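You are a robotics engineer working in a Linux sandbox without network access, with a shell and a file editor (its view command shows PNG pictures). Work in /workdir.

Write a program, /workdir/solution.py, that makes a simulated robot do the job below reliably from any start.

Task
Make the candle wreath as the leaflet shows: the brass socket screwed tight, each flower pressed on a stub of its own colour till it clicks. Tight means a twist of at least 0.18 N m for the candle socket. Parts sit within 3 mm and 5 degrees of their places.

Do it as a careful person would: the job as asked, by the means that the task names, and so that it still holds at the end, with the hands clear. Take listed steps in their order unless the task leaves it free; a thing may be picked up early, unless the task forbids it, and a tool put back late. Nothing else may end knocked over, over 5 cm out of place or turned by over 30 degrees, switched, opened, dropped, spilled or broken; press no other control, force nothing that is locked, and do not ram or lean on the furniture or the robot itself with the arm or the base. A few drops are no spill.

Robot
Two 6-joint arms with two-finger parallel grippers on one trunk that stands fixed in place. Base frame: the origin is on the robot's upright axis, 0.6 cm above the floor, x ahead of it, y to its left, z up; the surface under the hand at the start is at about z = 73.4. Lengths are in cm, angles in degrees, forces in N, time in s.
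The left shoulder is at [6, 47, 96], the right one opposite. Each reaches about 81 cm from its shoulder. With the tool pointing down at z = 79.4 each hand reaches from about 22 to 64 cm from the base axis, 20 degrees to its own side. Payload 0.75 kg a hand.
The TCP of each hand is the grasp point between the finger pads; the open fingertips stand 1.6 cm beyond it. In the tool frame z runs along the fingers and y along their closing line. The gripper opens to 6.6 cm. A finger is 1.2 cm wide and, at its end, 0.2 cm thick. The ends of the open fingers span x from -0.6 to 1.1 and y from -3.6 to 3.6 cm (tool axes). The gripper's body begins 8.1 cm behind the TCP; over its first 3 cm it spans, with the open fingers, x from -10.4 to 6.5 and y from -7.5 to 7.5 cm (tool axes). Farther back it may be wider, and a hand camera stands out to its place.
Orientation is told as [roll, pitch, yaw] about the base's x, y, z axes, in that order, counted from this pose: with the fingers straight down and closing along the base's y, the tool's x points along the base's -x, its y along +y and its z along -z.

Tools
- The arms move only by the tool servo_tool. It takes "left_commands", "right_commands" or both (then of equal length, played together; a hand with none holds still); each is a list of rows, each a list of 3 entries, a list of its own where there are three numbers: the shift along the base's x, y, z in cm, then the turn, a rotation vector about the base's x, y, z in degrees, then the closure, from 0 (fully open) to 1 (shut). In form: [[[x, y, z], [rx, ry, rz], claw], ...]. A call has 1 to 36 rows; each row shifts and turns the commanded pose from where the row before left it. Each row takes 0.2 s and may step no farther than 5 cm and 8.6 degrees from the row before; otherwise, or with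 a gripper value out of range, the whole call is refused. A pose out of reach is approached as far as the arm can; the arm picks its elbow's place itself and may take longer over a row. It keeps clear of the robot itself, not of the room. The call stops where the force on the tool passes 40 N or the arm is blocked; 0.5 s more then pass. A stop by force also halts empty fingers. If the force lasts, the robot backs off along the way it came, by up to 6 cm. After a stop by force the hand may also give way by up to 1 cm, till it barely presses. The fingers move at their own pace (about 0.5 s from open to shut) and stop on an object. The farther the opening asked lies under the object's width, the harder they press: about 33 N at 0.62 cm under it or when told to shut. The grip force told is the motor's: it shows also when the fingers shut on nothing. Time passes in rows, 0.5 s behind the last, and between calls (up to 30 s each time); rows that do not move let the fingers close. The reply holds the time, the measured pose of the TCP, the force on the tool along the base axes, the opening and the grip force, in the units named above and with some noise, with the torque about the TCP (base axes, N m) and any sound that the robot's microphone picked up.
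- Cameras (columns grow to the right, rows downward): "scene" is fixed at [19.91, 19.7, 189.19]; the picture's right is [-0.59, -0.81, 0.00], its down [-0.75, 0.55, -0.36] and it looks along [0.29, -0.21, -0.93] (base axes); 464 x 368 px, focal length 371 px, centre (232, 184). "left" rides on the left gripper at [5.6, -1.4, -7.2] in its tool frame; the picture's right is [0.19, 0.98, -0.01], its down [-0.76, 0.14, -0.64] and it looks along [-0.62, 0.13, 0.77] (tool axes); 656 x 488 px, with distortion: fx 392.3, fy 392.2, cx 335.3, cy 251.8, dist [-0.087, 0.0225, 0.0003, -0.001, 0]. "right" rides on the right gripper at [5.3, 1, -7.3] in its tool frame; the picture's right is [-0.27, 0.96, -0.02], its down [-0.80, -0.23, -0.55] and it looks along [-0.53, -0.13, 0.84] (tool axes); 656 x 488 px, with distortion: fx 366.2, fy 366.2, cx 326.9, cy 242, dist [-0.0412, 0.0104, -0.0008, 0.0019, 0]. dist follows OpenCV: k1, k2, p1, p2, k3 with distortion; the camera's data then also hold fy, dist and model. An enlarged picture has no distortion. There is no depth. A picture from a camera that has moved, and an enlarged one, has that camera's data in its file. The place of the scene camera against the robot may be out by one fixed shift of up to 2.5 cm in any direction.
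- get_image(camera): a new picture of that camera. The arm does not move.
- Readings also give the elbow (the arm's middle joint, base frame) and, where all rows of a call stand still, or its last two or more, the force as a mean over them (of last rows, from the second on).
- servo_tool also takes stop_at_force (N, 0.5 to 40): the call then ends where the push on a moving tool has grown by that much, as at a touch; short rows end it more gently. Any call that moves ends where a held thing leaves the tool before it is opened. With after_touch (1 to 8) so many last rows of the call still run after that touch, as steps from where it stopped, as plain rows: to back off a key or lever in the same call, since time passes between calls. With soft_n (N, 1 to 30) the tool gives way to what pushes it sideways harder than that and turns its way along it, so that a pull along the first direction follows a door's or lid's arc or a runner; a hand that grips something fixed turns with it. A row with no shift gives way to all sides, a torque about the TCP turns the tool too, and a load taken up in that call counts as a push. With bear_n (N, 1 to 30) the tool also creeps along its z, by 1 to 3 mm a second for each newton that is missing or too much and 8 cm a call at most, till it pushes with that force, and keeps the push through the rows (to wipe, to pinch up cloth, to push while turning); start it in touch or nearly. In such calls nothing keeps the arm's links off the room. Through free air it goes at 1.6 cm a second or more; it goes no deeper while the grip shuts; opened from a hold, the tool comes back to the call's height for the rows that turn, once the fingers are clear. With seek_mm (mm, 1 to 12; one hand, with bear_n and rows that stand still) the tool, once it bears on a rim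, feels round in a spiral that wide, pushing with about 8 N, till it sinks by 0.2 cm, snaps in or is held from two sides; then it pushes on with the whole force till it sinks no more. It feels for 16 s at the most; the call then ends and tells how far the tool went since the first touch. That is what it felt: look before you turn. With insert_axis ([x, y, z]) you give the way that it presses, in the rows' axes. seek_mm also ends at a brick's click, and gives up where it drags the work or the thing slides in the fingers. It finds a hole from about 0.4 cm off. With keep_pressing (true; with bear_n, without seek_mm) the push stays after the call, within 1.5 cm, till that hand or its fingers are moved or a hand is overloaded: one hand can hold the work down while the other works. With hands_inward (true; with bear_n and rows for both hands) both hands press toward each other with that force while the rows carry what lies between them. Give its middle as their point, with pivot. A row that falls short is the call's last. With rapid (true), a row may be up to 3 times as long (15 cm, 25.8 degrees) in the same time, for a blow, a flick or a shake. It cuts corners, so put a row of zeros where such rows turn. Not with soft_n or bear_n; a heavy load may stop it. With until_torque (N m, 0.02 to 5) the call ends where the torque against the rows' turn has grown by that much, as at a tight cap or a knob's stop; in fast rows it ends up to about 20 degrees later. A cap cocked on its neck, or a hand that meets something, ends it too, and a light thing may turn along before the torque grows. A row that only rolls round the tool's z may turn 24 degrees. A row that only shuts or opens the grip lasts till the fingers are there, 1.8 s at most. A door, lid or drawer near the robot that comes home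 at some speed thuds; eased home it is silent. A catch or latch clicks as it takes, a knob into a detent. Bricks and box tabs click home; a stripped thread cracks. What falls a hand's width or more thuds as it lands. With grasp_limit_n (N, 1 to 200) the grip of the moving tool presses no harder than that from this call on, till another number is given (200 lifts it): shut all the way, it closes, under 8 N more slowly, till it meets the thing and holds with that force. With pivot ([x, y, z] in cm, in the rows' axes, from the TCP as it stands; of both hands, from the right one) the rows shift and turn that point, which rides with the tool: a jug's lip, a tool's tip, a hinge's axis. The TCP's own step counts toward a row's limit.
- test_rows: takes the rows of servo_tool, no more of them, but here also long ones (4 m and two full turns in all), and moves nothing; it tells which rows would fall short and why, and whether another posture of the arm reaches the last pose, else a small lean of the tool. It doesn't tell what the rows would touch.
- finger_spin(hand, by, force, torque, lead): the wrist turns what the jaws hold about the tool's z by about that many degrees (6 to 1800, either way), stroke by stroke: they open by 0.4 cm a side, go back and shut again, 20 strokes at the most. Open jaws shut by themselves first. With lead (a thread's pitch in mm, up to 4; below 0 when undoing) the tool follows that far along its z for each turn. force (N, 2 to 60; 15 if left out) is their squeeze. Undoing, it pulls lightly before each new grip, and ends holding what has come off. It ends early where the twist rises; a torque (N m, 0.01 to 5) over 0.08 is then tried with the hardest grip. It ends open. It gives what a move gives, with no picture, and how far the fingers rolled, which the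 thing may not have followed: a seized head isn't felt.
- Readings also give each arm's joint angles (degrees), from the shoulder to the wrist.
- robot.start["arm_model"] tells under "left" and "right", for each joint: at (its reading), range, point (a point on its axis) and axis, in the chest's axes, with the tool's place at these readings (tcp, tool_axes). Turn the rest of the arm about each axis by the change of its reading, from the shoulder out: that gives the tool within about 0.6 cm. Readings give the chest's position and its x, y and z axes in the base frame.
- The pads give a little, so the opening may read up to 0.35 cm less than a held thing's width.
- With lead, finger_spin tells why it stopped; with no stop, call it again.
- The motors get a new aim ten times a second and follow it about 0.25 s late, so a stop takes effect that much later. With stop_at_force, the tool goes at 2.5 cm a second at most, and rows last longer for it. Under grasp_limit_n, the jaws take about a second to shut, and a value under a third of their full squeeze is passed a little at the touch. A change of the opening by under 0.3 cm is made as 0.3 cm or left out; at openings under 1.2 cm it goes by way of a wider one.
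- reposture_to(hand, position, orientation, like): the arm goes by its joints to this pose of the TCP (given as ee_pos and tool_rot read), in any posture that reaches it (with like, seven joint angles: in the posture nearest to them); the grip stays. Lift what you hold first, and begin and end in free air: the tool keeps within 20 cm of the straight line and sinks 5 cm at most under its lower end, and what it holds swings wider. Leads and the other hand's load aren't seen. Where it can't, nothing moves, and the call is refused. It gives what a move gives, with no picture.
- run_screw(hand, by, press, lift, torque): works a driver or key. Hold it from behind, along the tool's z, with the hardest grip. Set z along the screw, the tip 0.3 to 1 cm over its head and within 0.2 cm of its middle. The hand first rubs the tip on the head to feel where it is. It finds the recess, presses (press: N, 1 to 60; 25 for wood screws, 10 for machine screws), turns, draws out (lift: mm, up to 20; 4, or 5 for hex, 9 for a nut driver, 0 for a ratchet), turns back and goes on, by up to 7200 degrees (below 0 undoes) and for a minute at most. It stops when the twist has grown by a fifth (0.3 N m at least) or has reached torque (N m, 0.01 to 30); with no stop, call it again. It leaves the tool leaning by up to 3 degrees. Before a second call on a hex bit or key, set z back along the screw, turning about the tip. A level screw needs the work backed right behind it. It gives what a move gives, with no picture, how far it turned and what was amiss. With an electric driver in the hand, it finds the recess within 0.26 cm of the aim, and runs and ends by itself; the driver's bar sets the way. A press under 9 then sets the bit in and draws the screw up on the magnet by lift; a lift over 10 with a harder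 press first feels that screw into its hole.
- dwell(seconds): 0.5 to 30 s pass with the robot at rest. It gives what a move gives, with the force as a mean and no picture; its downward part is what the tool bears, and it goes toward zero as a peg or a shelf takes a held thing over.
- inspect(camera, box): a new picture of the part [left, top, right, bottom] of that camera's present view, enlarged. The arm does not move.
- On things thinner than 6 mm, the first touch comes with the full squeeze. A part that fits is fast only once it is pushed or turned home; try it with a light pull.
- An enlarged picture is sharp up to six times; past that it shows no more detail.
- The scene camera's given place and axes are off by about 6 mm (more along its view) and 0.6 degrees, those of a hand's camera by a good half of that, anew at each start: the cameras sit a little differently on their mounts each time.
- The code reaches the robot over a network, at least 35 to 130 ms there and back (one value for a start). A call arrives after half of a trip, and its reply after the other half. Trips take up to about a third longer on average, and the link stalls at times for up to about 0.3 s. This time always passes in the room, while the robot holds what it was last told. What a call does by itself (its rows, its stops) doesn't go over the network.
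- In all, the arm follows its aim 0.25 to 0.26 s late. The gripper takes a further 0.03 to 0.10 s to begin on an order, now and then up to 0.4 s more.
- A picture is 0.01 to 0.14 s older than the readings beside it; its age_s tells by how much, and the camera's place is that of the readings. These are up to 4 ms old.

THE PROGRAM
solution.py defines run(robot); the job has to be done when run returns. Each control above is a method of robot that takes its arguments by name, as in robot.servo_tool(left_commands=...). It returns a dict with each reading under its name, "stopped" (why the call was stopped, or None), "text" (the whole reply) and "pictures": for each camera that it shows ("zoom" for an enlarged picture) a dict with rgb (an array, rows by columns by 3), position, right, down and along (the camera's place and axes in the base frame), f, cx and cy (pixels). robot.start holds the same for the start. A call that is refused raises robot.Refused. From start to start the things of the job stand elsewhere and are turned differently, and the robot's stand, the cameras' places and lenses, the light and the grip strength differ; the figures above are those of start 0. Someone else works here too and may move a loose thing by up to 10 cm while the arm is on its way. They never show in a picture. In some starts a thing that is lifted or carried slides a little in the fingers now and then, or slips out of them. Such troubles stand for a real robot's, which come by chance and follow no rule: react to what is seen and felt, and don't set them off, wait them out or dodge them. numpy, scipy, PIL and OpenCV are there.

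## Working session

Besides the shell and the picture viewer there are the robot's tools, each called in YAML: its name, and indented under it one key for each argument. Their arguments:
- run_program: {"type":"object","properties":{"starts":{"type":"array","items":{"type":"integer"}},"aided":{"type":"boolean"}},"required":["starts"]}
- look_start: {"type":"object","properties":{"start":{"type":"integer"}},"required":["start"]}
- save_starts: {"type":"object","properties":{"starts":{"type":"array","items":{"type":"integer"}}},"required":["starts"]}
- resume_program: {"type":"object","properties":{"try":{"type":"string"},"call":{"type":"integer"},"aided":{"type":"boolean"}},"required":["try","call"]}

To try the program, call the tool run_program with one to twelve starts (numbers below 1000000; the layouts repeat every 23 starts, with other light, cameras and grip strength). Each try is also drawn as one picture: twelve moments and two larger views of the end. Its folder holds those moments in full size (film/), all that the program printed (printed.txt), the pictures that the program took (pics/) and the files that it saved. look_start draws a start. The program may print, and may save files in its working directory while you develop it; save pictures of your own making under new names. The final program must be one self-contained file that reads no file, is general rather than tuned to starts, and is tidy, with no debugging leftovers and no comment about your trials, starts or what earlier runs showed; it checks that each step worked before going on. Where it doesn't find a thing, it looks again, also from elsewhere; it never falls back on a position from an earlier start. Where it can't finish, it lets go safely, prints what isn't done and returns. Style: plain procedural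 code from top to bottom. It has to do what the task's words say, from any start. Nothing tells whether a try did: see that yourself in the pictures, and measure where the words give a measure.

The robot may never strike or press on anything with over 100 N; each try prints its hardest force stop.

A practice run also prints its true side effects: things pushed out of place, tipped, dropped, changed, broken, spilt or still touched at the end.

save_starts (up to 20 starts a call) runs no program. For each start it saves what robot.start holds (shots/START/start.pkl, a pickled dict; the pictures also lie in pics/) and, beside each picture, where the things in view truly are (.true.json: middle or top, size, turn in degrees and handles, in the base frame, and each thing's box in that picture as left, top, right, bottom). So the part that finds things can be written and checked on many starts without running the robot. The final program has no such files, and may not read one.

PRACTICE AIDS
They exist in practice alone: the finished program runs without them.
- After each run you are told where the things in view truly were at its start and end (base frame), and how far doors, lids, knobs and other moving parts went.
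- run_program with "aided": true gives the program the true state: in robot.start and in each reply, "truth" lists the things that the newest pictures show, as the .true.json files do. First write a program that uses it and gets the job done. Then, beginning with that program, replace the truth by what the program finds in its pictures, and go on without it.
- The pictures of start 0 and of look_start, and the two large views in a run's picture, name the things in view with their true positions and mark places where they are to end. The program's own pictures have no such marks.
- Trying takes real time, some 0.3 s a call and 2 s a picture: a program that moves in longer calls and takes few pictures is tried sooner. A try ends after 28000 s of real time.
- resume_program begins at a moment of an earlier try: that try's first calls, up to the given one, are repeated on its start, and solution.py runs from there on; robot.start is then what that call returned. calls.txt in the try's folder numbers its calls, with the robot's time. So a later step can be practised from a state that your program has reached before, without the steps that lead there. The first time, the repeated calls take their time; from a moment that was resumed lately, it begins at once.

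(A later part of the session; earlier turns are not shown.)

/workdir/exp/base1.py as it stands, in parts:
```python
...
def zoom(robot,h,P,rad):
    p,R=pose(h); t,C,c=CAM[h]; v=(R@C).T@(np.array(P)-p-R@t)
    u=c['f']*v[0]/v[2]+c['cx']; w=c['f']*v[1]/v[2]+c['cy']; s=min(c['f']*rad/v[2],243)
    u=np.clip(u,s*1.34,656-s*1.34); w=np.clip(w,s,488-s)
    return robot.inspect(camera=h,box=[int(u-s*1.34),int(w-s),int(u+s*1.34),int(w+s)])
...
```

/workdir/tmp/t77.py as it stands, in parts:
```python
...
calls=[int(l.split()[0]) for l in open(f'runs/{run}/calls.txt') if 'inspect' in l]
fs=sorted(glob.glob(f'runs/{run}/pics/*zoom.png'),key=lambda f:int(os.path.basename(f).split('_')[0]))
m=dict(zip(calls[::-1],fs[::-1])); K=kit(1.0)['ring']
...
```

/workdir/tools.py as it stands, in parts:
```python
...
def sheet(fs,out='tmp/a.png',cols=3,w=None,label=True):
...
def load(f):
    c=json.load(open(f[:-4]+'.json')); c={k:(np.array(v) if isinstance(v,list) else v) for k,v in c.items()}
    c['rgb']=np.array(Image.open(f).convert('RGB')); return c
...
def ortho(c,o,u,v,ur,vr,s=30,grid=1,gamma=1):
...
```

run_program:
  starts: [212,213,214,215,216,217,218,219,220,221,222,223]

```text
start 212: the program ran to its end; ended at 1396 s after 954 calls; force stops 0; side effects: none; picture: runs/047_start212/film.png
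truly, at the start (base frame, cm): leafy arc middle [64.3, 41.0, 76.9], turned -122.0 degrees; leafy arc middle [64.0, 22.5, 76.9], turned -65.0 degrees; leafy arc middle [63.3, -11.2, 76.9], turned -104.0 degrees; leafy arc middle [71.0, -37.8, 75.9], turned -160.0 degrees; brass drip ring middle [41.5, 25.0, 76.5], turned 63.0 degrees; battery candle middle [39.5, 4.7, 78.6], turned 155.0 degrees; clear chimney middle [41.3, -26.7, 80.8], turned 138.0 degrees; purple bow middle [73.8, 36.8, 77.1], turned 145.0 degrees; pink silk flower middle [50.7, 33.6, 77.4], turned -164.0 degrees; yellow silk flower middle [59.2, 30.7, 77.4], turned -23.0 degrees; pink silk flower middle [48.9, 50.6, 76.4], turned -153.0 degrees; yellow silk flower middle [42.1, -37.3, 76.4], turned 4.0 degrees; pink silk flower middle [59.7, 53.0, 76.4], turned 4.0 degrees; yellow silk flower middle [57.6, -38.9, 76.4], turned 26.0 degrees; pink silk flower middle [48.5, -35.4, 77.4], turned -14.0 degrees; yellow silk flower middle [41.9, -11.2, 77.4], turned -156.0 degrees
truly, at the end (base frame, cm): leafy arc middle [58.5, 2.6, 78.4], turned -133.0 degrees; leafy arc middle [58.2, 12.1, 78.4], turned -43.0 degrees; leafy arc middle [49.0, 2.2, 78.4], turned 136.0 degrees; leafy arc middle [48.7, 11.8, 78.4], turned 47.0 degrees; brass drip ring middle [53.6, 7.2, 78.0], turned 52.0 degrees; battery candle middle [53.6, 7.2, 83.1], turned -127.0 degrees; clear chimney middle [53.6, 7.3, 82.5], turned 37.0 degrees; purple bow middle [43.1, 6.8, 79.8], turned -88.0 degrees; pink silk flower middle [56.8, 0.3, 81.1], turned 125.0 degrees; yellow silk flower middle [60.7, 4.5, 81.1], turned -19.0 degrees; pink silk flower middle [50.5, 14.0, 81.1], turned -97.0 degrees; yellow silk flower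 middle [46.6, 9.8, 81.1], turned -55.0 degrees; pink silk flower middle [60.5, 10.3, 81.1], turned 6.0 degrees; yellow silk flower middle [51.0, 0.1, 81.1], turned 118.0 degrees; pink silk flower middle [46.8, 4.0, 81.1], turned -40.0 degrees; yellow silk flower middle [56.3, 14.2, 81.1], turned -95.0 degrees
The wreath is done.

start 213: the program ran to its end; ended at 1509 s after 1013 calls; force stops 0; side effects: none; picture: runs/047_start213/film.png
truly, at the start (base frame, cm): leafy arc middle [69.4, 41.3, 76.6], turned 104.0 degrees; leafy arc middle [63.3, 19.1, 76.9], turned -104.0 degrees; leafy arc middle [64.4, -17.1, 76.9], turned -136.0 degrees; leafy arc middle [65.9, -42.0, 76.9], turned -164.0 degrees; brass drip ring middle [59.2, 49.4, 75.5], turned 157.0 degrees; clear chimney middle [43.2, -40.5, 80.9], turned 12.0 degrees; purple bow middle [58.3, 38.6, 76.5], turned -26.0 degrees; pink silk flower middle [37.7, 30.8, 76.4], turned -117.0 degrees; yellow silk flower middle [42.8, -20.6, 77.4], turned 95.0 degrees; pink silk flower middle [38.9, 23.2, 76.4], turned -142.0 degrees; yellow silk flower middle [36.7, -27.4, 76.4], turned -135.0 degrees; pink silk flower middle [50.4, -17.7, 77.4], turned -124.0 degrees; yellow silk flower middle [47.4, 22.5, 77.4], turned -131.0 degrees; pink silk flower middle [45.1, 47.7, 76.4], turned -102.0 degrees; yellow silk flower middle [53.1, -38.2, 77.4], turned -119.0 degrees; candle socket middle [48.8, 28.7, 77.6], turned -165.0 degrees
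truly, at the end (base frame, cm): leafy arc middle [48.1, -7.3, 78.5], turned 136.0 degrees; leafy arc middle [57.5, 2.6, 78.5], turned -44.0 degrees; leafy arc middle [57.7, -7.1, 78.5], turned -134.0 degrees; leafy arc middle [47.9, 2.5, 78.5], turned 47.0 degrees; brass drip ring middle [52.8, -2.4, 78.0], turned 113.0 degrees; battery candle middle [52.8, -2.3, 83.2], turned 128.0 degrees; clear chimney middle [52.9, -2.4, 82.6], turned -14.0 degrees; purple bow middle [42.2, -2.6, 79.9], turned 91.0 degrees; pink silk flower middle [49.7, 4.7, 81.1], turned -68.0 degrees; yellow silk flower middle [59.9, -5.2, 81.1], turned 130.0 degrees; pink silk flower middle [55.9, -9.4, 81.1], turned 83.0 degrees; yellow silk flower middle [45.7, 0.5, 81.1], turned 166.0 degrees; pink silk flower middle [59.8, 0.7, 81.1], turned 146.0 degrees; yellow silk flower middle [55.6, 4.8, 81.1], turned -99.0 degrees; pink silk flower middle [45.8, -5.4, 81.1], turned -145.0 degrees; yellow silk flower middle [50.0, -9.5, 81.1], turned 16.0 degrees
The wreath is done.

start 214: the program ran to its end; ended at 1467 s after 969 calls; force stops 0; side effects: none; picture: runs/047_start214/film.png
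truly, at the start (base frame, cm): leafy arc middle [59.4, 27.1, 75.9], turned 85.0 degrees; leafy arc middle [60.4, 12.2, 75.9], turned 81.0 degrees; leafy arc middle [66.4, -23.3, 75.9], turned -52.0 degrees; leafy arc middle [76.5, -39.3, 74.8], turned -61.0 degrees; brass drip ring middle [45.5, 16.3, 75.4], turned -64.0 degrees; battery candle middle [38.6, -8.0, 77.5], turned 128.0 degrees; clear chimney middle [49.3, -41.0, 79.7], turned 124.0 degrees; purple bow middle [68.5, 32.9, 76.0], turned 1.0 degrees; pink silk flower middle [67.9, 24.6, 75.3], turned -72.0 degrees; yellow silk flower middle [53.0, -47.3, 76.3], turned -153.0 degrees; yellow silk flower middle [39.0, -21.5, 75.3], turned 118.0 degrees; pink silk flower middle [45.1, -47.6, 76.3], turned -168.0 degrees; yellow silk flower middle [39.0, -43.2, 75.3], turned -73.0 degrees; pink silk flower middle [51.0, 38.1, 75.3], turned -21.0 degrees; yellow silk flower middle [49.4, 7.8, 76.3], turned -63.0 degrees; candle socket middle [37.4, 1.9, 75.5], turned 56.0 degrees
truly, at the end (base frame, cm): leafy arc middle [56.8, -13.2, 77.3], turned -130.0 degrees; leafy arc middle [46.6, -4.7, 77.3], turned 52.0 degrees; leafy arc middle [56.0, -3.8, 77.3], turned -40.0 degrees; leafy arc middle [47.5, -14.0, 77.3], turned 140.0 degrees; brass drip ring middle [51.8, -8.9, 76.9], turned 43.0 degrees; battery candle middle [51.8, -8.9, 81.9], turned 43.0 degrees; clear chimney middle [51.8, -8.9, 81.4], turned -178.0 degrees; purple bow middle [41.5, -9.8, 78.7], turned -85.0 degrees; pink silk flower middle [48.3, -2.3, 79.9], turned -113.0 degrees; yellow silk flower middle [58.9, -11.1, 79.9], turned 180.0 degrees; pink silk flower middle [45.2, -12.4, 79.9], turned -68.0 degrees; yellow silk flower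 middle [49.5, -16.0, 79.9], turned 57.0 degrees; pink silk flower middle [58.3, -5.5, 79.9], turned 165.0 degrees; yellow silk flower middle [54.0, -1.8, 79.9], turned -119.0 degrees; pink silk flower middle [55.2, -15.5, 79.9], turned -171.0 degrees; yellow silk flower middle [44.6, -6.7, 79.9], turned -39.0 degrees
Trying again: the socket has slipped out of the fingers
The wreath is done.

start 215: the program ran to its end; ended at 1482 s after 995 calls; force stops 0; side effects: none; picture: runs/047_start215/film.png
truly, at the start (base frame, cm): leafy arc middle [71.5, 47.5, 75.8], turned 144.0 degrees; leafy arc middle [65.4, 24.4, 75.8], turned 120.0 degrees; leafy arc middle [64.8, -13.7, 75.8], turned -139.0 degrees; leafy arc middle [66.6, -34.9, 75.8], turned 135.0 degrees; brass drip ring middle [54.5, 26.5, 75.3], turned -21.0 degrees; battery candle middle [39.0, -23.0, 77.6], turned -142.0 degrees; clear chimney middle [51.1, -19.5, 79.9], turned 14.0 degrees; purple bow middle [75.7, 36.5, 75.9], turned -91.0 degrees; pink silk flower middle [58.4, 47.0, 76.3], turned 155.0 degrees; yellow silk flower middle [39.9, -2.8, 75.2], turned 43.0 degrees; pink silk flower middle [44.9, 30.0, 76.3], turned 152.0 degrees; yellow silk flower middle [50.3, -40.4, 75.2], turned 20.0 degrees; pink silk flower middle [45.6, 41.7, 76.3], turned 14.0 degrees; yellow silk flower middle [62.8, -25.9, 76.3], turned -122.0 degrees; pink silk flower middle [65.5, 38.7, 76.3], turned -172.0 degrees; yellow silk flower middle [57.9, -40.6, 75.2], turned 89.0 degrees
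truly, at the end (base frame, cm): leafy arc middle [50.0, 11.2, 77.4], turned 46.0 degrees; leafy arc middle [60.3, 1.3, 77.4], turned -134.0 degrees; leafy arc middle [50.2, 1.1, 77.4], turned 135.0 degrees; leafy arc middle [60.1, 11.4, 77.4], turned -44.0 degrees; brass drip ring middle [55.2, 6.2, 76.9], turned -79.0 degrees; battery candle middle [55.2, 6.2, 82.2], turned -22.0 degrees; clear chimney middle [55.3, 6.2, 81.7], turned 120.0 degrees; purple bow middle [44.1, 6.0, 78.8], turned -89.0 degrees; pink silk flower middle [58.4, -1.1, 80.1], turned 159.0 degrees; yellow silk flower middle [62.6, 3.3, 80.1], turned 59.0 degrees; pink silk flower middle [52.0, 13.5, 80.1], turned -115.0 degrees; yellow silk flower middle [47.7, 9.1, 80.1], turned 173.0 degrees; pink silk flower middle [47.9, 3.0, 80.1], turned 178.0 degrees; yellow silk flower middle [52.2, -1.2, 80.1], turned -69.0 degrees; pink silk flower middle [62.5, 9.4, 80.1], turned 173.0 degrees; yellow silk flower middle [58.1, 13.6, 80.1], turned -170.0 degrees
The wreath is done.

start 216: the program ran to its end; ended at 1341 s after 947 calls; force stops 0; side effects: none; picture: runs/047_start216/film.png
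truly, at the start (base frame, cm): leafy arc middle [66.8, 30.4, 75.6], turned -133.0 degrees; leafy arc middle [64.2, 6.3, 75.6], turned -94.0 degrees; leafy arc middle [63.4, -31.5, 75.6], turned -60.0 degrees; leafy arc middle [66.6, -48.3, 75.6], turned -95.0 degrees; brass drip ring middle [44.5, 9.2, 75.2], turned 70.0 degrees; battery candle middle [48.0, -46.5, 78.5], turned -76.0 degrees; clear chimney middle [58.4, -53.3, 79.7], turned -68.0 degrees; purple bow middle [57.9, 36.7, 75.8], turned 164.0 degrees; pink silk flower middle [71.6, 20.8, 75.0], turned -99.0 degrees; yellow silk flower middle [34.5, -22.7, 75.0], turned -168.0 degrees; pink silk flower middle [47.7, 19.6, 76.1], turned 39.0 degrees; yellow silk flower middle [38.9, -35.2, 76.1], turned 170.0 degrees; pink silk flower middle [38.9, 19.4, 75.0], turned -120.0 degrees; yellow silk flower middle [36.3, -53.6, 75.0], turned 3.0 degrees; pink silk flower middle [52.4, 27.4, 76.1], turned 97.0 degrees; yellow silk flower middle [51.8, -27.7, 76.1], turned -43.0 degrees
truly, at the end (base frame, cm): leafy arc middle [57.1, -16.0, 77.2], turned -137.0 degrees; leafy arc middle [47.2, -15.8, 77.2], turned 134.0 degrees; leafy arc middle [57.4, -6.0, 77.2], turned -46.0 degrees; leafy arc middle [47.4, -5.8, 77.2], turned 44.0 degrees; brass drip ring middle [52.3, -10.9, 76.8], turned 114.0 degrees; battery candle middle [52.3, -10.9, 82.0], turned -33.0 degrees; clear chimney middle [52.3, -10.8, 81.5], turned -10.0 degrees; purple bow middle [41.3, -10.7, 78.6], turned 89.0 degrees; pink silk flower middle [44.9, -13.8, 79.9], turned -139.0 degrees; yellow silk flower middle [55.4, -3.7, 79.9], turned -82.0 degrees; pink silk flower middle [59.6, -8.1, 79.9], turned -83.0 degrees; yellow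 silk flower middle [49.1, -18.1, 79.9], turned -131.0 degrees; pink silk flower middle [55.1, -18.3, 79.9], turned 160.0 degrees; yellow silk flower middle [45.0, -7.8, 79.9], turned 173.0 degrees; pink silk flower middle [49.4, -3.6, 79.9], turned 21.0 degrees; yellow silk flower middle [59.5, -14.1, 79.9], turned -74.0 degrees
The wreath is done.

start 217: the program ran to its end; ended at 1404 s after 990 calls; force stops 0; side effects: none; picture: runs/047_start217/film.png
truly, at the start (base frame, cm): leafy arc middle [69.0, 51.9, 75.7], turned -171.0 degrees; leafy arc middle [65.2, 28.8, 76.0], turned -70.0 degrees; leafy arc middle [65.5, -10.8, 76.0], turned 123.0 degrees; leafy arc middle [67.7, -33.9, 76.0], turned -127.0 degrees; brass drip ring middle [50.3, 42.8, 75.6], turned -161.0 degrees; battery candle middle [40.8, -11.7, 77.8], turned -93.0 degrees; clear chimney middle [35.4, -22.8, 76.3], turned 91.0 degrees; purple bow middle [38.8, 30.5, 76.2], turned 51.0 degrees; pink silk flower middle [49.2, -25.4, 76.5], turned 153.0 degrees; yellow silk flower middle [57.0, 23.5, 76.5], turned 10.0 degrees; pink silk flower middle [36.9, 43.6, 75.5], turned -119.0 degrees; yellow silk flower middle [51.9, -38.8, 75.5], turned 26.0 degrees; pink silk flower middle [39.4, 22.9, 75.5], turned 54.0 degrees; yellow silk flower middle [42.0, -27.6, 75.5], turned -108.0 degrees; pink silk flower middle [72.3, 40.8, 75.5], turned 151.0 degrees; yellow silk flower middle [57.6, -25.5, 76.5], turned 78.0 degrees
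truly, at the end (base frame, cm): leafy arc middle [49.4, 12.6, 77.6], turned 47.0 degrees; leafy arc middle [59.1, 12.8, 77.6], turned -44.0 degrees; leafy arc middle [49.6, 2.8, 77.6], turned 136.0 degrees; leafy arc middle [59.3, 3.1, 77.6], turned -134.0 degrees; brass drip ring middle [54.4, 7.7, 77.2], turned 171.0 degrees; battery candle middle [54.4, 7.8, 82.3], turned -62.0 degrees; clear chimney middle [54.5, 7.8, 81.8], turned 93.0 degrees; purple bow middle [43.7, 7.5, 79.0], turned -89.0 degrees; pink silk flower middle [47.3, 4.7, 80.3], turned 139.0 degrees; yellow silk flower middle [61.6, 5.0, 80.3], turned -43.0 degrees; pink silk flower middle [51.3, 14.8, 80.3], turned 80.0 degrees; yellow silk flower middle [57.2, 15.0, 80.3], turned 113.0 degrees; pink silk flower middle [57.5, 0.7, 80.3], turned 113.0 degrees; yellow silk flower middle [47.2, 10.6, 80.3], turned 177.0 degrees; pink silk flower middle [61.5, 10.9, 80.3], turned 123.0 degrees; yellow silk flower middle [51.6, 0.6, 80.3], turned 77.0 degrees
The wreath is done.

start 218: the program ran to its end; ended at 1546 s after 1096 calls; force stops 0; side effects: none; picture: runs/047_start218/film.png
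truly, at the start (base frame, cm): leafy arc middle [74.5, 37.6, 75.7], turned 102.0 degrees; leafy arc middle [63.2, 23.8, 76.7], turned 42.0 degrees; leafy arc middle [69.1, -11.3, 76.7], turned 109.0 degrees; leafy arc middle [74.0, -31.7, 76.7], turned -124.0 degrees; brass drip ring middle [31.9, 38.4, 75.3], turned -138.0 degrees; battery candle middle [42.3, -10.3, 78.4], turned -165.0 degrees; clear chimney middle [49.0, -19.0, 80.6], turned -111.0 degrees; purple bow middle [56.2, 44.8, 76.3], turned 159.0 degrees; pink silk flower middle [51.7, 50.4, 76.2], turned 95.0 degrees; yellow silk flower middle [40.7, 1.4, 76.2], turned -56.0 degrees; pink silk flower middle [42.9, 44.3, 77.2], turned -124.0 degrees; yellow silk flower middle [51.1, -28.1, 77.2], turned -162.0 degrees; pink silk flower middle [61.3, -11.7, 77.2], turned -61.0 degrees; yellow silk flower middle [42.2, 32.3, 77.2], turned -8.0 degrees; pink silk flower middle [57.8, 53.2, 76.2], turned 180.0 degrees; yellow silk flower middle [58.5, -38.6, 76.2], turned 117.0 degrees
truly, at the end (base frame, cm): leafy arc middle [50.4, 11.7, 78.2], turned 54.0 degrees; leafy arc middle [59.7, 12.9, 78.2], turned -37.0 degrees; leafy arc middle [51.7, 2.3, 78.2], turned 141.0 degrees; leafy arc middle [60.9, 3.6, 78.2], turned -127.0 degrees; brass drip ring middle [55.7, 7.5, 77.8], turned 124.0 degrees; battery candle middle [55.7, 7.6, 82.8], turned -144.0 degrees; clear chimney middle [55.7, 7.6, 82.3], turned -175.0 degrees; purple bow middle [45.5, 6.2, 79.6], turned 97.0 degrees; pink silk flower middle [59.4, 1.2, 80.8], turned 103.0 degrees; yellow silk flower middle [57.6, 14.8, 80.8], turned -102.0 degrees; pink silk flower middle [52.0, 14.0, 80.8], turned 170.0 degrees; yellow silk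 flower middle [48.5, 9.5, 80.8], turned 146.0 degrees; pink silk flower middle [49.3, 3.9, 80.8], turned -101.0 degrees; yellow silk flower middle [62.9, 5.7, 80.8], turned -89.0 degrees; pink silk flower middle [62.1, 11.3, 80.8], turned 110.0 degrees; yellow silk flower middle [53.8, 0.4, 80.8], turned -154.0 degrees
Trying again: the socket has slipped out of the fingers
Trying again: the arc sits too far askew in the fingers
The wreath is done.

start 219: the program ran to its end; ended at 1632 s after 1118 calls; force stops 0; side effects: none; picture: runs/047_start219/film.png
truly, at the start (base frame, cm): leafy arc middle [70.2, 20.6, 76.7], turned -30.0 degrees; leafy arc middle [65.6, 5.0, 76.7], turned -87.0 degrees; leafy arc middle [71.1, -45.5, 75.7], turned 84.0 degrees; leafy arc middle [58.7, -46.8, 76.7], turned -83.0 degrees; brass drip ring middle [41.2, 10.3, 76.3], turned -160.0 degrees; battery candle middle [46.3, -24.8, 79.5], turned 174.0 degrees; clear chimney middle [44.6, -37.4, 80.7], turned -29.0 degrees; purple bow middle [44.0, 27.0, 76.3], turned 168.0 degrees; pink silk flower middle [56.6, 10.2, 77.2], turned 41.0 degrees; yellow silk flower middle [36.5, -22.9, 76.2], turned -85.0 degrees; pink silk flower middle [58.0, -29.6, 77.2], turned -124.0 degrees; yellow silk flower middle [37.6, -17.1, 76.2], turned 87.0 degrees; pink silk flower middle [50.7, 35.7, 76.2], turned 179.0 degrees; yellow silk flower middle [38.1, -49.8, 77.2], turned -69.0 degrees; pink silk flower middle [56.9, 37.3, 76.2], turned 125.0 degrees; yellow silk flower middle [51.6, 20.8, 77.2], turned 114.0 degrees
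truly, at the end (base frame, cm): leafy arc middle [56.3, -5.7, 78.3], turned -47.0 degrees; leafy arc middle [46.3, -15.0, 78.3], turned 133.0 degrees; leafy arc middle [46.6, -5.3, 78.3], turned 44.0 degrees; leafy arc middle [56.0, -15.4, 78.3], turned -137.0 degrees; brass drip ring middle [51.3, -10.3, 77.8], turned -132.0 degrees; battery candle middle [51.4, -10.3, 83.0], turned -112.0 degrees; clear chimney middle [51.4, -10.2, 82.5], turned 1.0 degrees; purple bow middle [40.6, -10.0, 79.7], turned 88.0 degrees; pink silk flower middle [48.6, -3.1, 81.0], turned 34.0 degrees; yellow silk flower middle [58.4, -13.5, 81.0], turned -141.0 degrees; pink silk flower middle [58.5, -7.6, 81.0], turned -128.0 degrees; yellow silk flower middle [48.1, -17.4, 81.0], turned 24.0 degrees; pink silk flower middle [54.1, -17.6, 81.0], turned 120.0 degrees; yellow silk flower middle [54.5, -3.3, 81.0], turned -100.0 degrees; pink silk flower middle [44.1, -13.1, 81.0], turned -16.0 degrees; yellow silk flower middle [44.3, -7.2, 81.0], turned 131.0 degrees
Trying again: the bow is not where it was
The wreath is done.

start 220: the program ran to its end; ended at 1443 s after 961 calls; force stops 0; side effects: none; picture: runs/047_start220/film.png
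truly, at the start (base frame, cm): leafy arc middle [71.4, 40.5, 76.9], turned -63.0 degrees; leafy arc middle [65.6, 15.5, 76.9], turned -50.0 degrees; leafy arc middle [63.6, -16.7, 76.9], turned -119.0 degrees; leafy arc middle [64.8, -41.6, 76.9], turned 89.0 degrees; brass drip ring middle [42.5, 17.2, 76.2], turned -97.0 degrees; battery candle middle [40.9, -4.0, 78.6], turned 67.0 degrees; clear chimney middle [46.1, -32.3, 80.8], turned 4.0 degrees; purple bow middle [52.4, 31.5, 78.1], turned -166.0 degrees; pink silk flower middle [77.4, 28.5, 76.3], turned 86.0 degrees; yellow silk flower middle [40.3, -16.4, 76.3], turned 57.0 degrees; pink silk flower middle [49.0, -21.0, 77.4], turned -94.0 degrees; yellow silk flower middle [65.6, 28.6, 77.4], turned 113.0 degrees; pink silk flower middle [55.7, 43.0, 76.3], turned -173.0 degrees; yellow silk flower middle [42.6, -25.4, 77.4], turned -170.0 degrees; pink silk flower middle [54.2, 20.4, 77.4], turned -56.0 degrees; yellow silk flower middle [46.4, -43.3, 76.3], turned -97.0 degrees
truly, at the end (base frame, cm): leafy arc middle [50.8, 6.7, 78.4], turned 45.0 degrees; leafy arc middle [60.3, 6.6, 78.4], turned -46.0 degrees; leafy arc middle [60.2, -2.9, 78.4], turned -135.0 degrees; leafy arc middle [50.8, -2.8, 78.4], turned 134.0 degrees; brass drip ring middle [55.6, 1.8, 78.0], turned -127.0 degrees; battery candle middle [55.5, 1.8, 83.0], turned 52.0 degrees; clear chimney middle [55.6, 1.9, 82.5], turned -71.0 degrees; purple bow middle [45.1, 1.9, 79.8], turned 89.0 degrees; pink silk flower middle [48.5, -1.0, 81.0], turned -20.0 degrees; yellow silk flower middle [58.5, 8.8, 81.0], turned 25.0 degrees; pink silk flower middle [52.7, 8.8, 81.0], turned 37.0 degrees; yellow silk flower middle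 [62.5, -1.1, 81.0], turned -97.0 degrees; pink silk flower middle [58.3, -5.2, 81.0], turned 42.0 degrees; yellow silk flower middle [52.6, -5.1, 81.0], turned -86.0 degrees; pink silk flower middle [62.5, 4.7, 81.0], turned -134.0 degrees; yellow silk flower middle [48.6, 4.8, 81.0], turned -124.0 degrees
The wreath is done.

start 221: the program ran to its end; ended at 1454 s after 1023 calls; force stops 0; side effects: none; picture: runs/047_start221/film.png
truly, at the start (base frame, cm): leafy arc middle [63.5, 31.4, 76.2], turned 116.0 degrees; leafy arc middle [59.4, 43.9, 75.1], turned -170.0 degrees; leafy arc middle [64.9, -23.0, 76.2], turned -55.0 degrees; leafy arc middle [70.4, -38.9, 76.2], turned 19.0 degrees; brass drip ring middle [30.7, -2.6, 74.7], turned -74.0 degrees; battery candle middle [48.3, -31.0, 79.0], turned 39.0 degrees; clear chimney middle [43.7, -39.5, 80.3], turned -117.0 degrees; purple bow middle [66.2, 20.0, 75.7], turned -119.0 degrees; pink silk flower middle [57.7, 11.4, 76.7], turned -49.0 degrees; yellow silk flower middle [39.3, -16.2, 75.6], turned -17.0 degrees; pink silk flower middle [45.1, 36.6, 76.7], turned -151.0 degrees; yellow silk flower middle [47.6, 13.2, 76.7], turned -35.0 degrees; pink silk flower middle [58.6, -45.7, 76.7], turned -19.0 degrees; yellow silk flower middle [38.3, -34.1, 75.6], turned -180.0 degrees; pink silk flower middle [74.0, 23.9, 75.6], turned 112.0 degrees; yellow silk flower middle [55.0, -24.6, 76.7], turned -7.0 degrees
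truly, at the end (base frame, cm): leafy arc middle [48.7, -9.5, 77.8], turned 138.0 degrees; leafy arc middle [58.6, -8.9, 77.8], turned -132.0 degrees; leafy arc middle [58.0, 1.0, 77.8], turned -42.0 degrees; leafy arc middle [48.2, 0.5, 77.8], turned 50.0 degrees; brass drip ring middle [53.3, -4.2, 77.3], turned -131.0 degrees; battery candle middle [53.3, -4.2, 82.6], turned 116.0 degrees; clear chimney middle [53.4, -4.2, 82.0], turned -143.0 degrees; purple bow middle [42.5, -4.8, 79.2], turned 94.0 degrees; pink silk flower middle [49.9, 2.9, 80.5], turned -64.0 degrees; yellow silk flower middle [45.9, -1.6, 80.5], turned -80.0 degrees; pink silk flower middle [56.8, -11.3, 80.5], turned 161.0 degrees; yellow silk flower middle [56.0, 3.3, 80.5], turned -1.0 degrees; pink silk flower middle [60.5, -0.8, 80.5], turned 74.0 degrees; yellow silk flower middle [50.8, -11.6, 80.5], turned -55.0 degrees; pink silk flower middle [46.3, -7.6, 80.5], turned 55.0 degrees; yellow silk flower middle [60.8, -6.8, 80.5], turned 34.0 degrees
Trying again: the socket is not where it was
The wreath is done.

start 222: the program ran to its end; ended at 1609 s after 1038 calls; force stops 0; side effects: none; picture: runs/047_start222/film.png
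truly, at the start (base frame, cm): leafy arc middle [70.4, 33.1, 76.1], turned 30.0 degrees; leafy arc middle [69.7, 16.5, 76.1], turned 51.0 degrees; leafy arc middle [66.5, -21.3, 76.1], turned -91.0 degrees; leafy arc middle [69.0, -43.4, 75.9], turned 29.0 degrees; brass drip ring middle [47.9, 18.9, 75.6], turned -74.0 degrees; battery candle middle [41.3, -2.0, 77.7], turned 52.0 degrees; clear chimney middle [50.7, -30.5, 79.9], turned 27.0 degrees; purple bow middle [62.3, 22.3, 75.9], turned 178.0 degrees; pink silk flower middle [45.6, 34.4, 75.5], turned -22.0 degrees; yellow silk flower middle [44.5, -32.4, 76.5], turned -45.0 degrees; pink silk flower middle [51.1, 43.1, 75.5], turned 64.0 degrees; yellow silk flower middle [60.4, 13.2, 76.5], turned -107.0 degrees; pink silk flower middle [53.4, -17.6, 76.5], turned 116.0 degrees; yellow silk flower middle [47.5, -25.1, 76.5], turned 8.0 degrees; pink silk flower middle [62.7, 46.2, 75.5], turned -17.0 degrees; yellow silk flower middle [56.9, -43.4, 75.5], turned -115.0 degrees
truly, at the end (base frame, cm): leafy arc middle [61.8, 3.0, 77.5], turned -48.0 degrees; leafy arc middle [52.1, -5.8, 77.5], turned 131.0 degrees; leafy arc middle [61.3, -6.3, 77.5], turned -138.0 degrees; leafy arc middle [52.5, 3.5, 77.5], turned 44.0 degrees; brass drip ring middle [56.9, -1.5, 77.1], turned -76.0 degrees; battery candle middle [56.9, -1.4, 82.1], turned -122.0 degrees; clear chimney middle [57.0, -1.5, 81.6], turned 142.0 degrees; purple bow middle [46.7, -1.0, 78.9], turned 86.0 degrees; pink silk flower middle [50.0, -3.9, 80.1], turned 34.0 degrees; yellow silk flower middle [50.2, 1.7, 80.1], turned 28.0 degrees; pink silk flower middle [54.4, 5.6, 80.1], turned 78.0 degrees; yellow silk flower middle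 [63.6, -4.6, 80.1], turned 102.0 degrees; pink silk flower middle [59.4, -8.4, 80.1], turned 113.0 degrees; yellow silk flower middle [60.1, 5.3, 80.1], turned 128.0 degrees; pink silk flower middle [63.9, 1.1, 80.1], turned -140.0 degrees; yellow silk flower middle [53.8, -8.1, 80.1], turned -116.0 degrees
The wreath is done.

start 223: the program ran to its end; ended at 1333 s after 932 calls; force stops 0; side effects: none; picture: runs/047_start223/film.png
truly, at the start (base frame, cm): leafy arc middle [64.3, 35.8, 76.8], turned -108.0 degrees; leafy arc middle [62.6, 19.6, 76.8], turned -77.0 degrees; leafy arc middle [65.4, -20.8, 76.8], turned 73.0 degrees; leafy arc middle [66.7, -39.9, 76.8], turned 38.0 degrees; brass drip ring middle [46.5, 48.0, 75.3], turned -85.0 degrees; battery candle middle [44.9, -33.7, 79.7], turned 49.0 degrees; clear chimney middle [43.2, -23.8, 80.9], turned -17.0 degrees; purple bow middle [39.4, 15.6, 77.0], turned -180.0 degrees; pink silk flower middle [49.6, -31.4, 77.3], turned 5.0 degrees; yellow silk flower middle [39.0, -4.5, 76.2], turned 39.0 degrees; pink silk flower middle [72.3, 26.3, 76.2], turned -170.0 degrees; yellow silk flower middle [55.5, -45.6, 76.2], turned 166.0 degrees; pink silk flower middle [42.9, 29.0, 77.3], turned -106.0 degrees; yellow silk flower middle [38.2, -11.1, 76.2], turned -6.0 degrees; pink silk flower middle [73.0, 38.8, 76.2], turned 2.0 degrees; yellow silk flower middle [48.7, 34.5, 77.3], turned 64.0 degrees
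truly, at the end (base frame, cm): leafy arc middle [60.1, -3.6, 78.4], turned -128.0 degrees; leafy arc middle [59.0, 6.3, 78.4], turned -38.0 degrees; leafy arc middle [50.2, -4.7, 78.4], turned 141.0 degrees; leafy arc middle [49.1, 5.2, 78.4], turned 53.0 degrees; brass drip ring middle [54.7, 0.8, 78.0], turned -123.0 degrees; battery candle middle [54.7, 0.8, 83.3], turned -126.0 degrees; clear chimney middle [54.7, 0.8, 82.7], turned -98.0 degrees; purple bow middle [43.7, -0.5, 79.9], turned 96.0 degrees; pink silk flower middle [47.7, -3.1, 81.2], turned 10.0 degrees; yellow silk flower middle [47.0, 3.0, 81.2], turned -33.0 degrees; pink silk flower middle [50.8, 7.7, 81.2], turned 92.0 degrees; yellow silk flower middle [52.5, -6.8, 81.2], turned 174.0 degrees; pink silk flower middle [61.6, 4.6, 81.2], turned -62.0 degrees; yellow silk flower middle [62.3, -1.4, 81.2], turned 14.0 degrees; pink silk flower middle [58.5, -6.1, 81.2], turned -37.0 degrees; yellow silk flower middle [56.8, 8.4, 81.2], turned 10.0 degrees
The wreath is done.
```

```bash
cd /workdir && ls runs/047_start214 runs/047_start214/film | head -40; cat tools.py | head -60; ls tmp/*.py | tail -40
```

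```text
runs/047_start214:
calls.txt
film
film.png
pics
printed.txt
solution.py

runs/047_start214/film:
00_0s.png
01_46s.png
02_100s.png
03_165s.png
04_237s.png
05_341s.png
06_489s.png
07_679s.png
08_939s.png
09_1104s.png
10_1290s.png
11_1467s.png
import glob,sys,numpy as np
from PIL import Image,ImageDraw
def sheet(fs,out='tmp/a.png',cols=3,w=None,label=True):
    ims=[Image.open(f).convert('RGB') if isinstance(f,str) else Image.fromarray(f) for f in fs]
    w=w or max(i.width for i in ims)
    ims=[i.resize((w,int(i.height*w/i.width)),Image.LANCZOS) if i.width!=w else i for i in ims]
    h=max(i.height for i in ims); cols=min(cols,len(ims))
    W=Image.new('RGB',(w*cols,h*((len(ims)+cols-1)//cols)))
    for k,i in enumerate(ims):
        if label: ImageDraw.Draw(i).text((2,2),fs[k].split('/')[-1] if isinstance(fs[k],str) else str(k),fill=(255,255,0))
        W.paste(i,(w*(k%cols),h*(k//cols)))
    W.save(out)
if __name__=='__main__':
    sheet(sys.argv[3:],cols=int(sys.argv[1]),w=int(sys.argv[2]))
import json,cv2
def load(f):
    c=json.load(open(f[:-4]+'.json')); c={k:(np.array(v) if isinstance(v,list) else v) for k,v in c.items()}
    c['rgb']=np.array(Image.open(f).convert('RGB')); return c
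def proj0(c,P):
    P=np.asarray(P,float); d=P-c['position']; z=d@c['along']; x=d@c['right']/z; y=d@c['down']/z
    if 'dist' in c:
        k1,k2,p1,p2,k3=c['dist']; r=x*x+y*y; g=1+k1*r+k2*r*r+k3*r**3
        x,y=x*g+2*p1*x*y+p2*(r+2*x*x),y*g+p1*(r+2*y*y)+2*p2*x*y
    return np.stack([c['f']*x+c['cx'],c.get('fy',c['f'])*y+c['cy']],-1)
def ortho(c,o,u,v,ur,vr,s=30,grid=1,gamma=1):
    a=np.arange(ur[0],ur[1],1/s); b=np.arange(vr[0],vr[1],1/s)
    P=np.array(o)+a[None,:,None]*np.array(u)+b[:,None,None]*np.array(v)
    m=(proj0(c,P)-.5).astype(np.float32); im=cv2.remap(c['rgb'],m[...,0],m[...,1],cv2.INTER_CUBIC)
    im=((im/255.)**gamma*255).astype(np.uint8)
    if grid:
        for i in np.arange(np.ceil(ur[0]),ur[1],grid):
            cv2.putText(im,'%g'%i,(int((i-ur[0])*s)-4,10),0,.35,(255,0,0))
            for j in np.arange(np.ceil(vr[0]),vr[1],grid): cv2.circle(im,(int(round((i-ur[0])*s)),int(round((j-vr[0])*s))),1,(255,0,0),-1)
        for j in np.arange(np.ceil(vr[0]),vr[1],grid): cv2.putText(im,'%g'%j,(0,int((j-vr[0])*s)+4),0,.35,(255,0,0))
    return im
def draw(L,view,items,margin=None,size=None,flip=False):
    """items: (solid,pose[,colour]); crop round them if margin"""
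    v=view; im=v['rgb']; lo=np.zeros(2); k=1
    if margin is not None:
        P=np.concatenate([L.moved(i[1],i[0]['skin']) for i in items]); px=L.project(v,P); m=margin*v['f']/L.length(P.mean(0)-L.place(v['pose']))
        c=(px.min(0)+px.max(0))/2; r=(px.max(0)-px.min(0)).max()/2+m; r=min(r,600); lo=c-r; k=(size or 400)/(2*r)
        im=cv2.warpAffine(im,np.array([[k,0,-lo[0]*k],[0,k,-lo[1]*k]]),(size or 400,)*2,flags=cv2.INTER_CUBIC)
    im=im.copy()
    for it in items:
        p,n,w=L.outline(it[0],it[1],v)
        for u in (L.project(v,p)-lo)*k: cv2.circle(im,(int(u[0]*16),int(u[1]*16)),14,it[2] if len(it)>2 else (0,255,255),-1,cv2.LINE_AA,4)
    return np.ascontiguousarray(im[::-1,::-1]) if flip else im
def outline_idx(L,solid,pose,view):
    eye = L.moved(L.inverse(pose), L.place(view["pose"]))
    look = L.unit(eye - solid["edge"])
    one, two = (look * solid["one"]).sum(1), (look * solid["two"]).sum(1)
    i = np.flatnonzero((one * two < 0) | (solid["sharp"] & (one > 0.08) & (two > 0.08)))
    i = i[L.in_picture(view, L.project(view, L.moved(pose, solid["edge"][i])))]
    i = i[~L.hidden(eye, solid["edge"][i] + 0.02 * L.unit(solid["one"][i] + solid["two"][i]), solid["faces"])]
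    i = i[~L.hidden(L.place(view["pose"]), L.moved(pose, solid["edge"][i]), view["screens"])]
    return i
def shapefit(L,fn,G,free,obs,reach=.15,detail=60,its=3,prior=.3,spread=[2,2,2,5,5,5],quiet=False):
    """obs: list of [views, pose]; joint refinement of shape and poses"""
    G={k:v+(1e-3*np.sin(i*1.7+1) if k in free else 0) for i,(k,v) in enumerate(G.items())}; m=len(free)
    for it in range(its):
tmp/t37.py
tmp/t4.py
tmp/t40.py
tmp/t41.py
tmp/t42.py
tmp/t43.py
tmp/t44.py
tmp/t45.py
tmp/t46.py
tmp/t5.py
tmp/t50.py
tmp/t51.py
tmp/t52.py
tmp/t53.py
tmp/t6.py
tmp/t60.py
tmp/t61.py
tmp/t62.py
tmp/t63.py
tmp/t64.py
tmp/t65.py
tmp/t66.py
tmp/t67.py
tmp/t68.py
tmp/t69.py
tmp/t7.py
tmp/t70.py
tmp/t71.py
tmp/t72.py
tmp/t73.py
tmp/t74.py
tmp/t75.py
tmp/t76.py
tmp/t77.py
tmp/t78.py
tmp/t79.py
tmp/t8.py
tmp/t9.py
tmp/tile.py
tmp/vw.py
```

View /workdir/runs/047_start214/film.png

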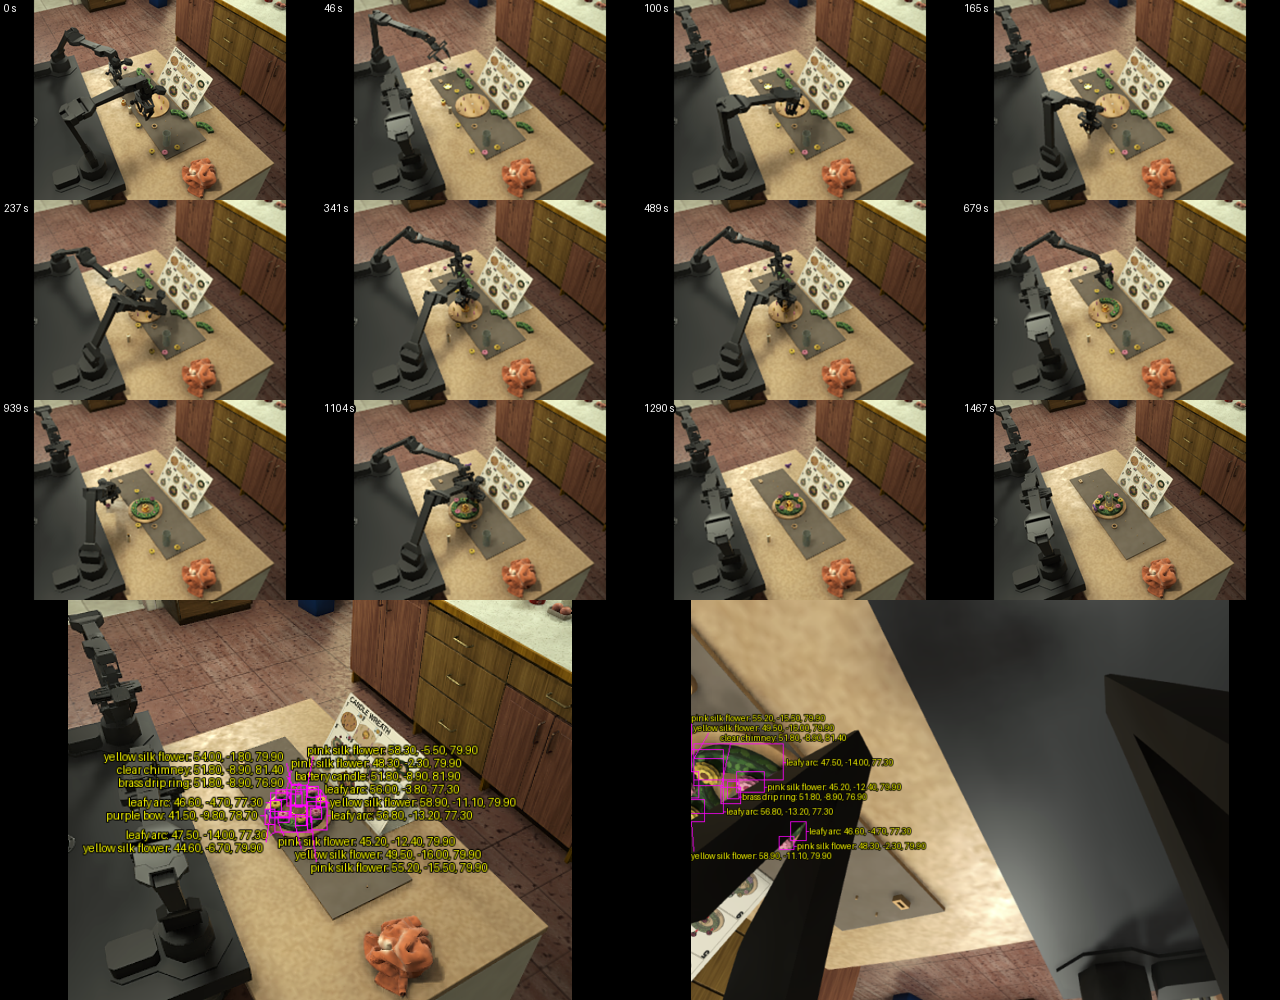

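```bash
cd /workdir && cat > tmp/last.py <<'E'
import sys,glob,os
sys.path.insert(0,'.')
from tools import *
ims=[]
for d in sorted(glob.glob('runs/%s_start*'%sys.argv[1])):
    fs=sorted(glob.glob(d+'/pics/*zoom.png'),key=lambda f:int(os.path.basename(f).split('_')[0]))
    im=np.ascontiguousarray(np.array(Image.open(fs[-int(sys.argv[2])]).convert('RGB'))[::-1,::-1]); cv2.putText(im,d[-3:],(20,40),0,1.2,(255,255,255),2); ims.append(im)
sheet(ims,cols=4,w=390,label=False)
E
python3 tmp/last.py 047 2; ls runs/047_start214/pics | head -30
```

```text
000_left.json
000_left.png
000_right.json
000_right.png
000_scene.json
000_scene.png
004_zoom.json
004_zoom.png
005_zoom.json
005_zoom.png
006_zoom.json
006_zoom.png
007_zoom.json
007_zoom.png
008_zoom.json
008_zoom.png
009_zoom.json
009_zoom.png
010_zoom.json
010_zoom.png
011_zoom.json
011_zoom.png
014_zoom.json
014_zoom.png
016_zoom.json
016_zoom.png
019_zoom.json
019_zoom.png
021_zoom.json
021_zoom.png
```

View /workdir/tmp/a.png

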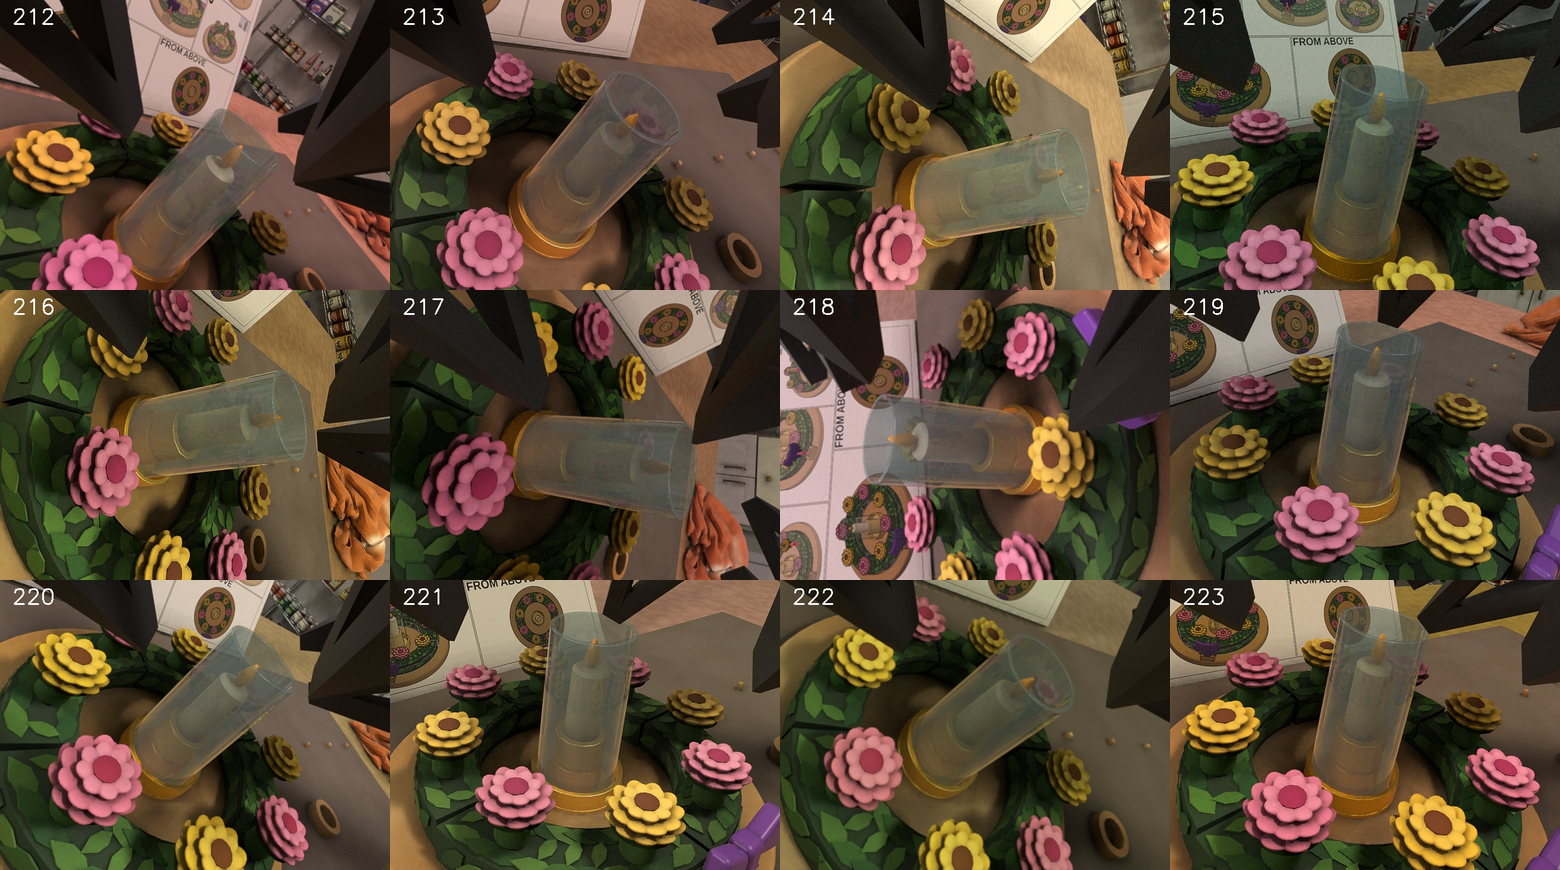

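```bash
cd /workdir && grep -n -i "leaflet" src/*.py | head -20; cat > tmp/leaf.py <<'E'
import sys,glob,os
sys.path.insert(0,'.')
from tools import *
ims=[]
for d in sorted(sum([glob.glob('runs/%s_start*'%a) for a in sys.argv[1:]],[])):
    fs=sorted(glob.glob(d+'/pics/*zoom.png'),key=lambda f:int(os.path.basename(f).split('_')[0]))[:60]
    best=None
    cs=[load(f) for f in fs]
    cs=[c for c in cs if c['position'][2]>150]
    acc=None
    for c in cs:
        im=ortho(c,[0,0,88],[0,-1,0],[-1,0,0],(-32,32),(-104,-64),s=8,grid=0)
        acc=im if acc is None else np.where(im.sum(2,keepdims=True)>acc.sum(2,keepdims=True),im,acc)
    acc=np.ascontiguousarray(acc); cv2.putText(acc,d[-3:],(10,30),0,1,(255,255,255),2); ims.append(acc)
sheet(ims,cols=3,label=False)
E
python3 tmp/leaf.py 047
```

```text
src/25_models.py:45:def leaflet_solid():
src/25_models.py:46:    """The leaflet, leaning back behind the board, in the board's frame."""
src/50_calibration.py:117:    job["leaflet"].update(new_thing("leaflet", leaflet_solid(), pose))
src/50_calibration.py:121:    job = {"robot": robot, "arms": [new_arm(robot, hand) for hand in SIDES], "board": {}, "leaflet": {},
src/50_calibration.py:124:    job["things"] = [job["base"], job["board"], job["leaflet"]]
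src/90_main.py:59:def leaflet_steps(job):
src/90_main.py:60:    """The steps in the leaflet's order. Each stub's colour is read from the scene picture."""
src/90_main.py:104:            return leaflet_steps(job)
```

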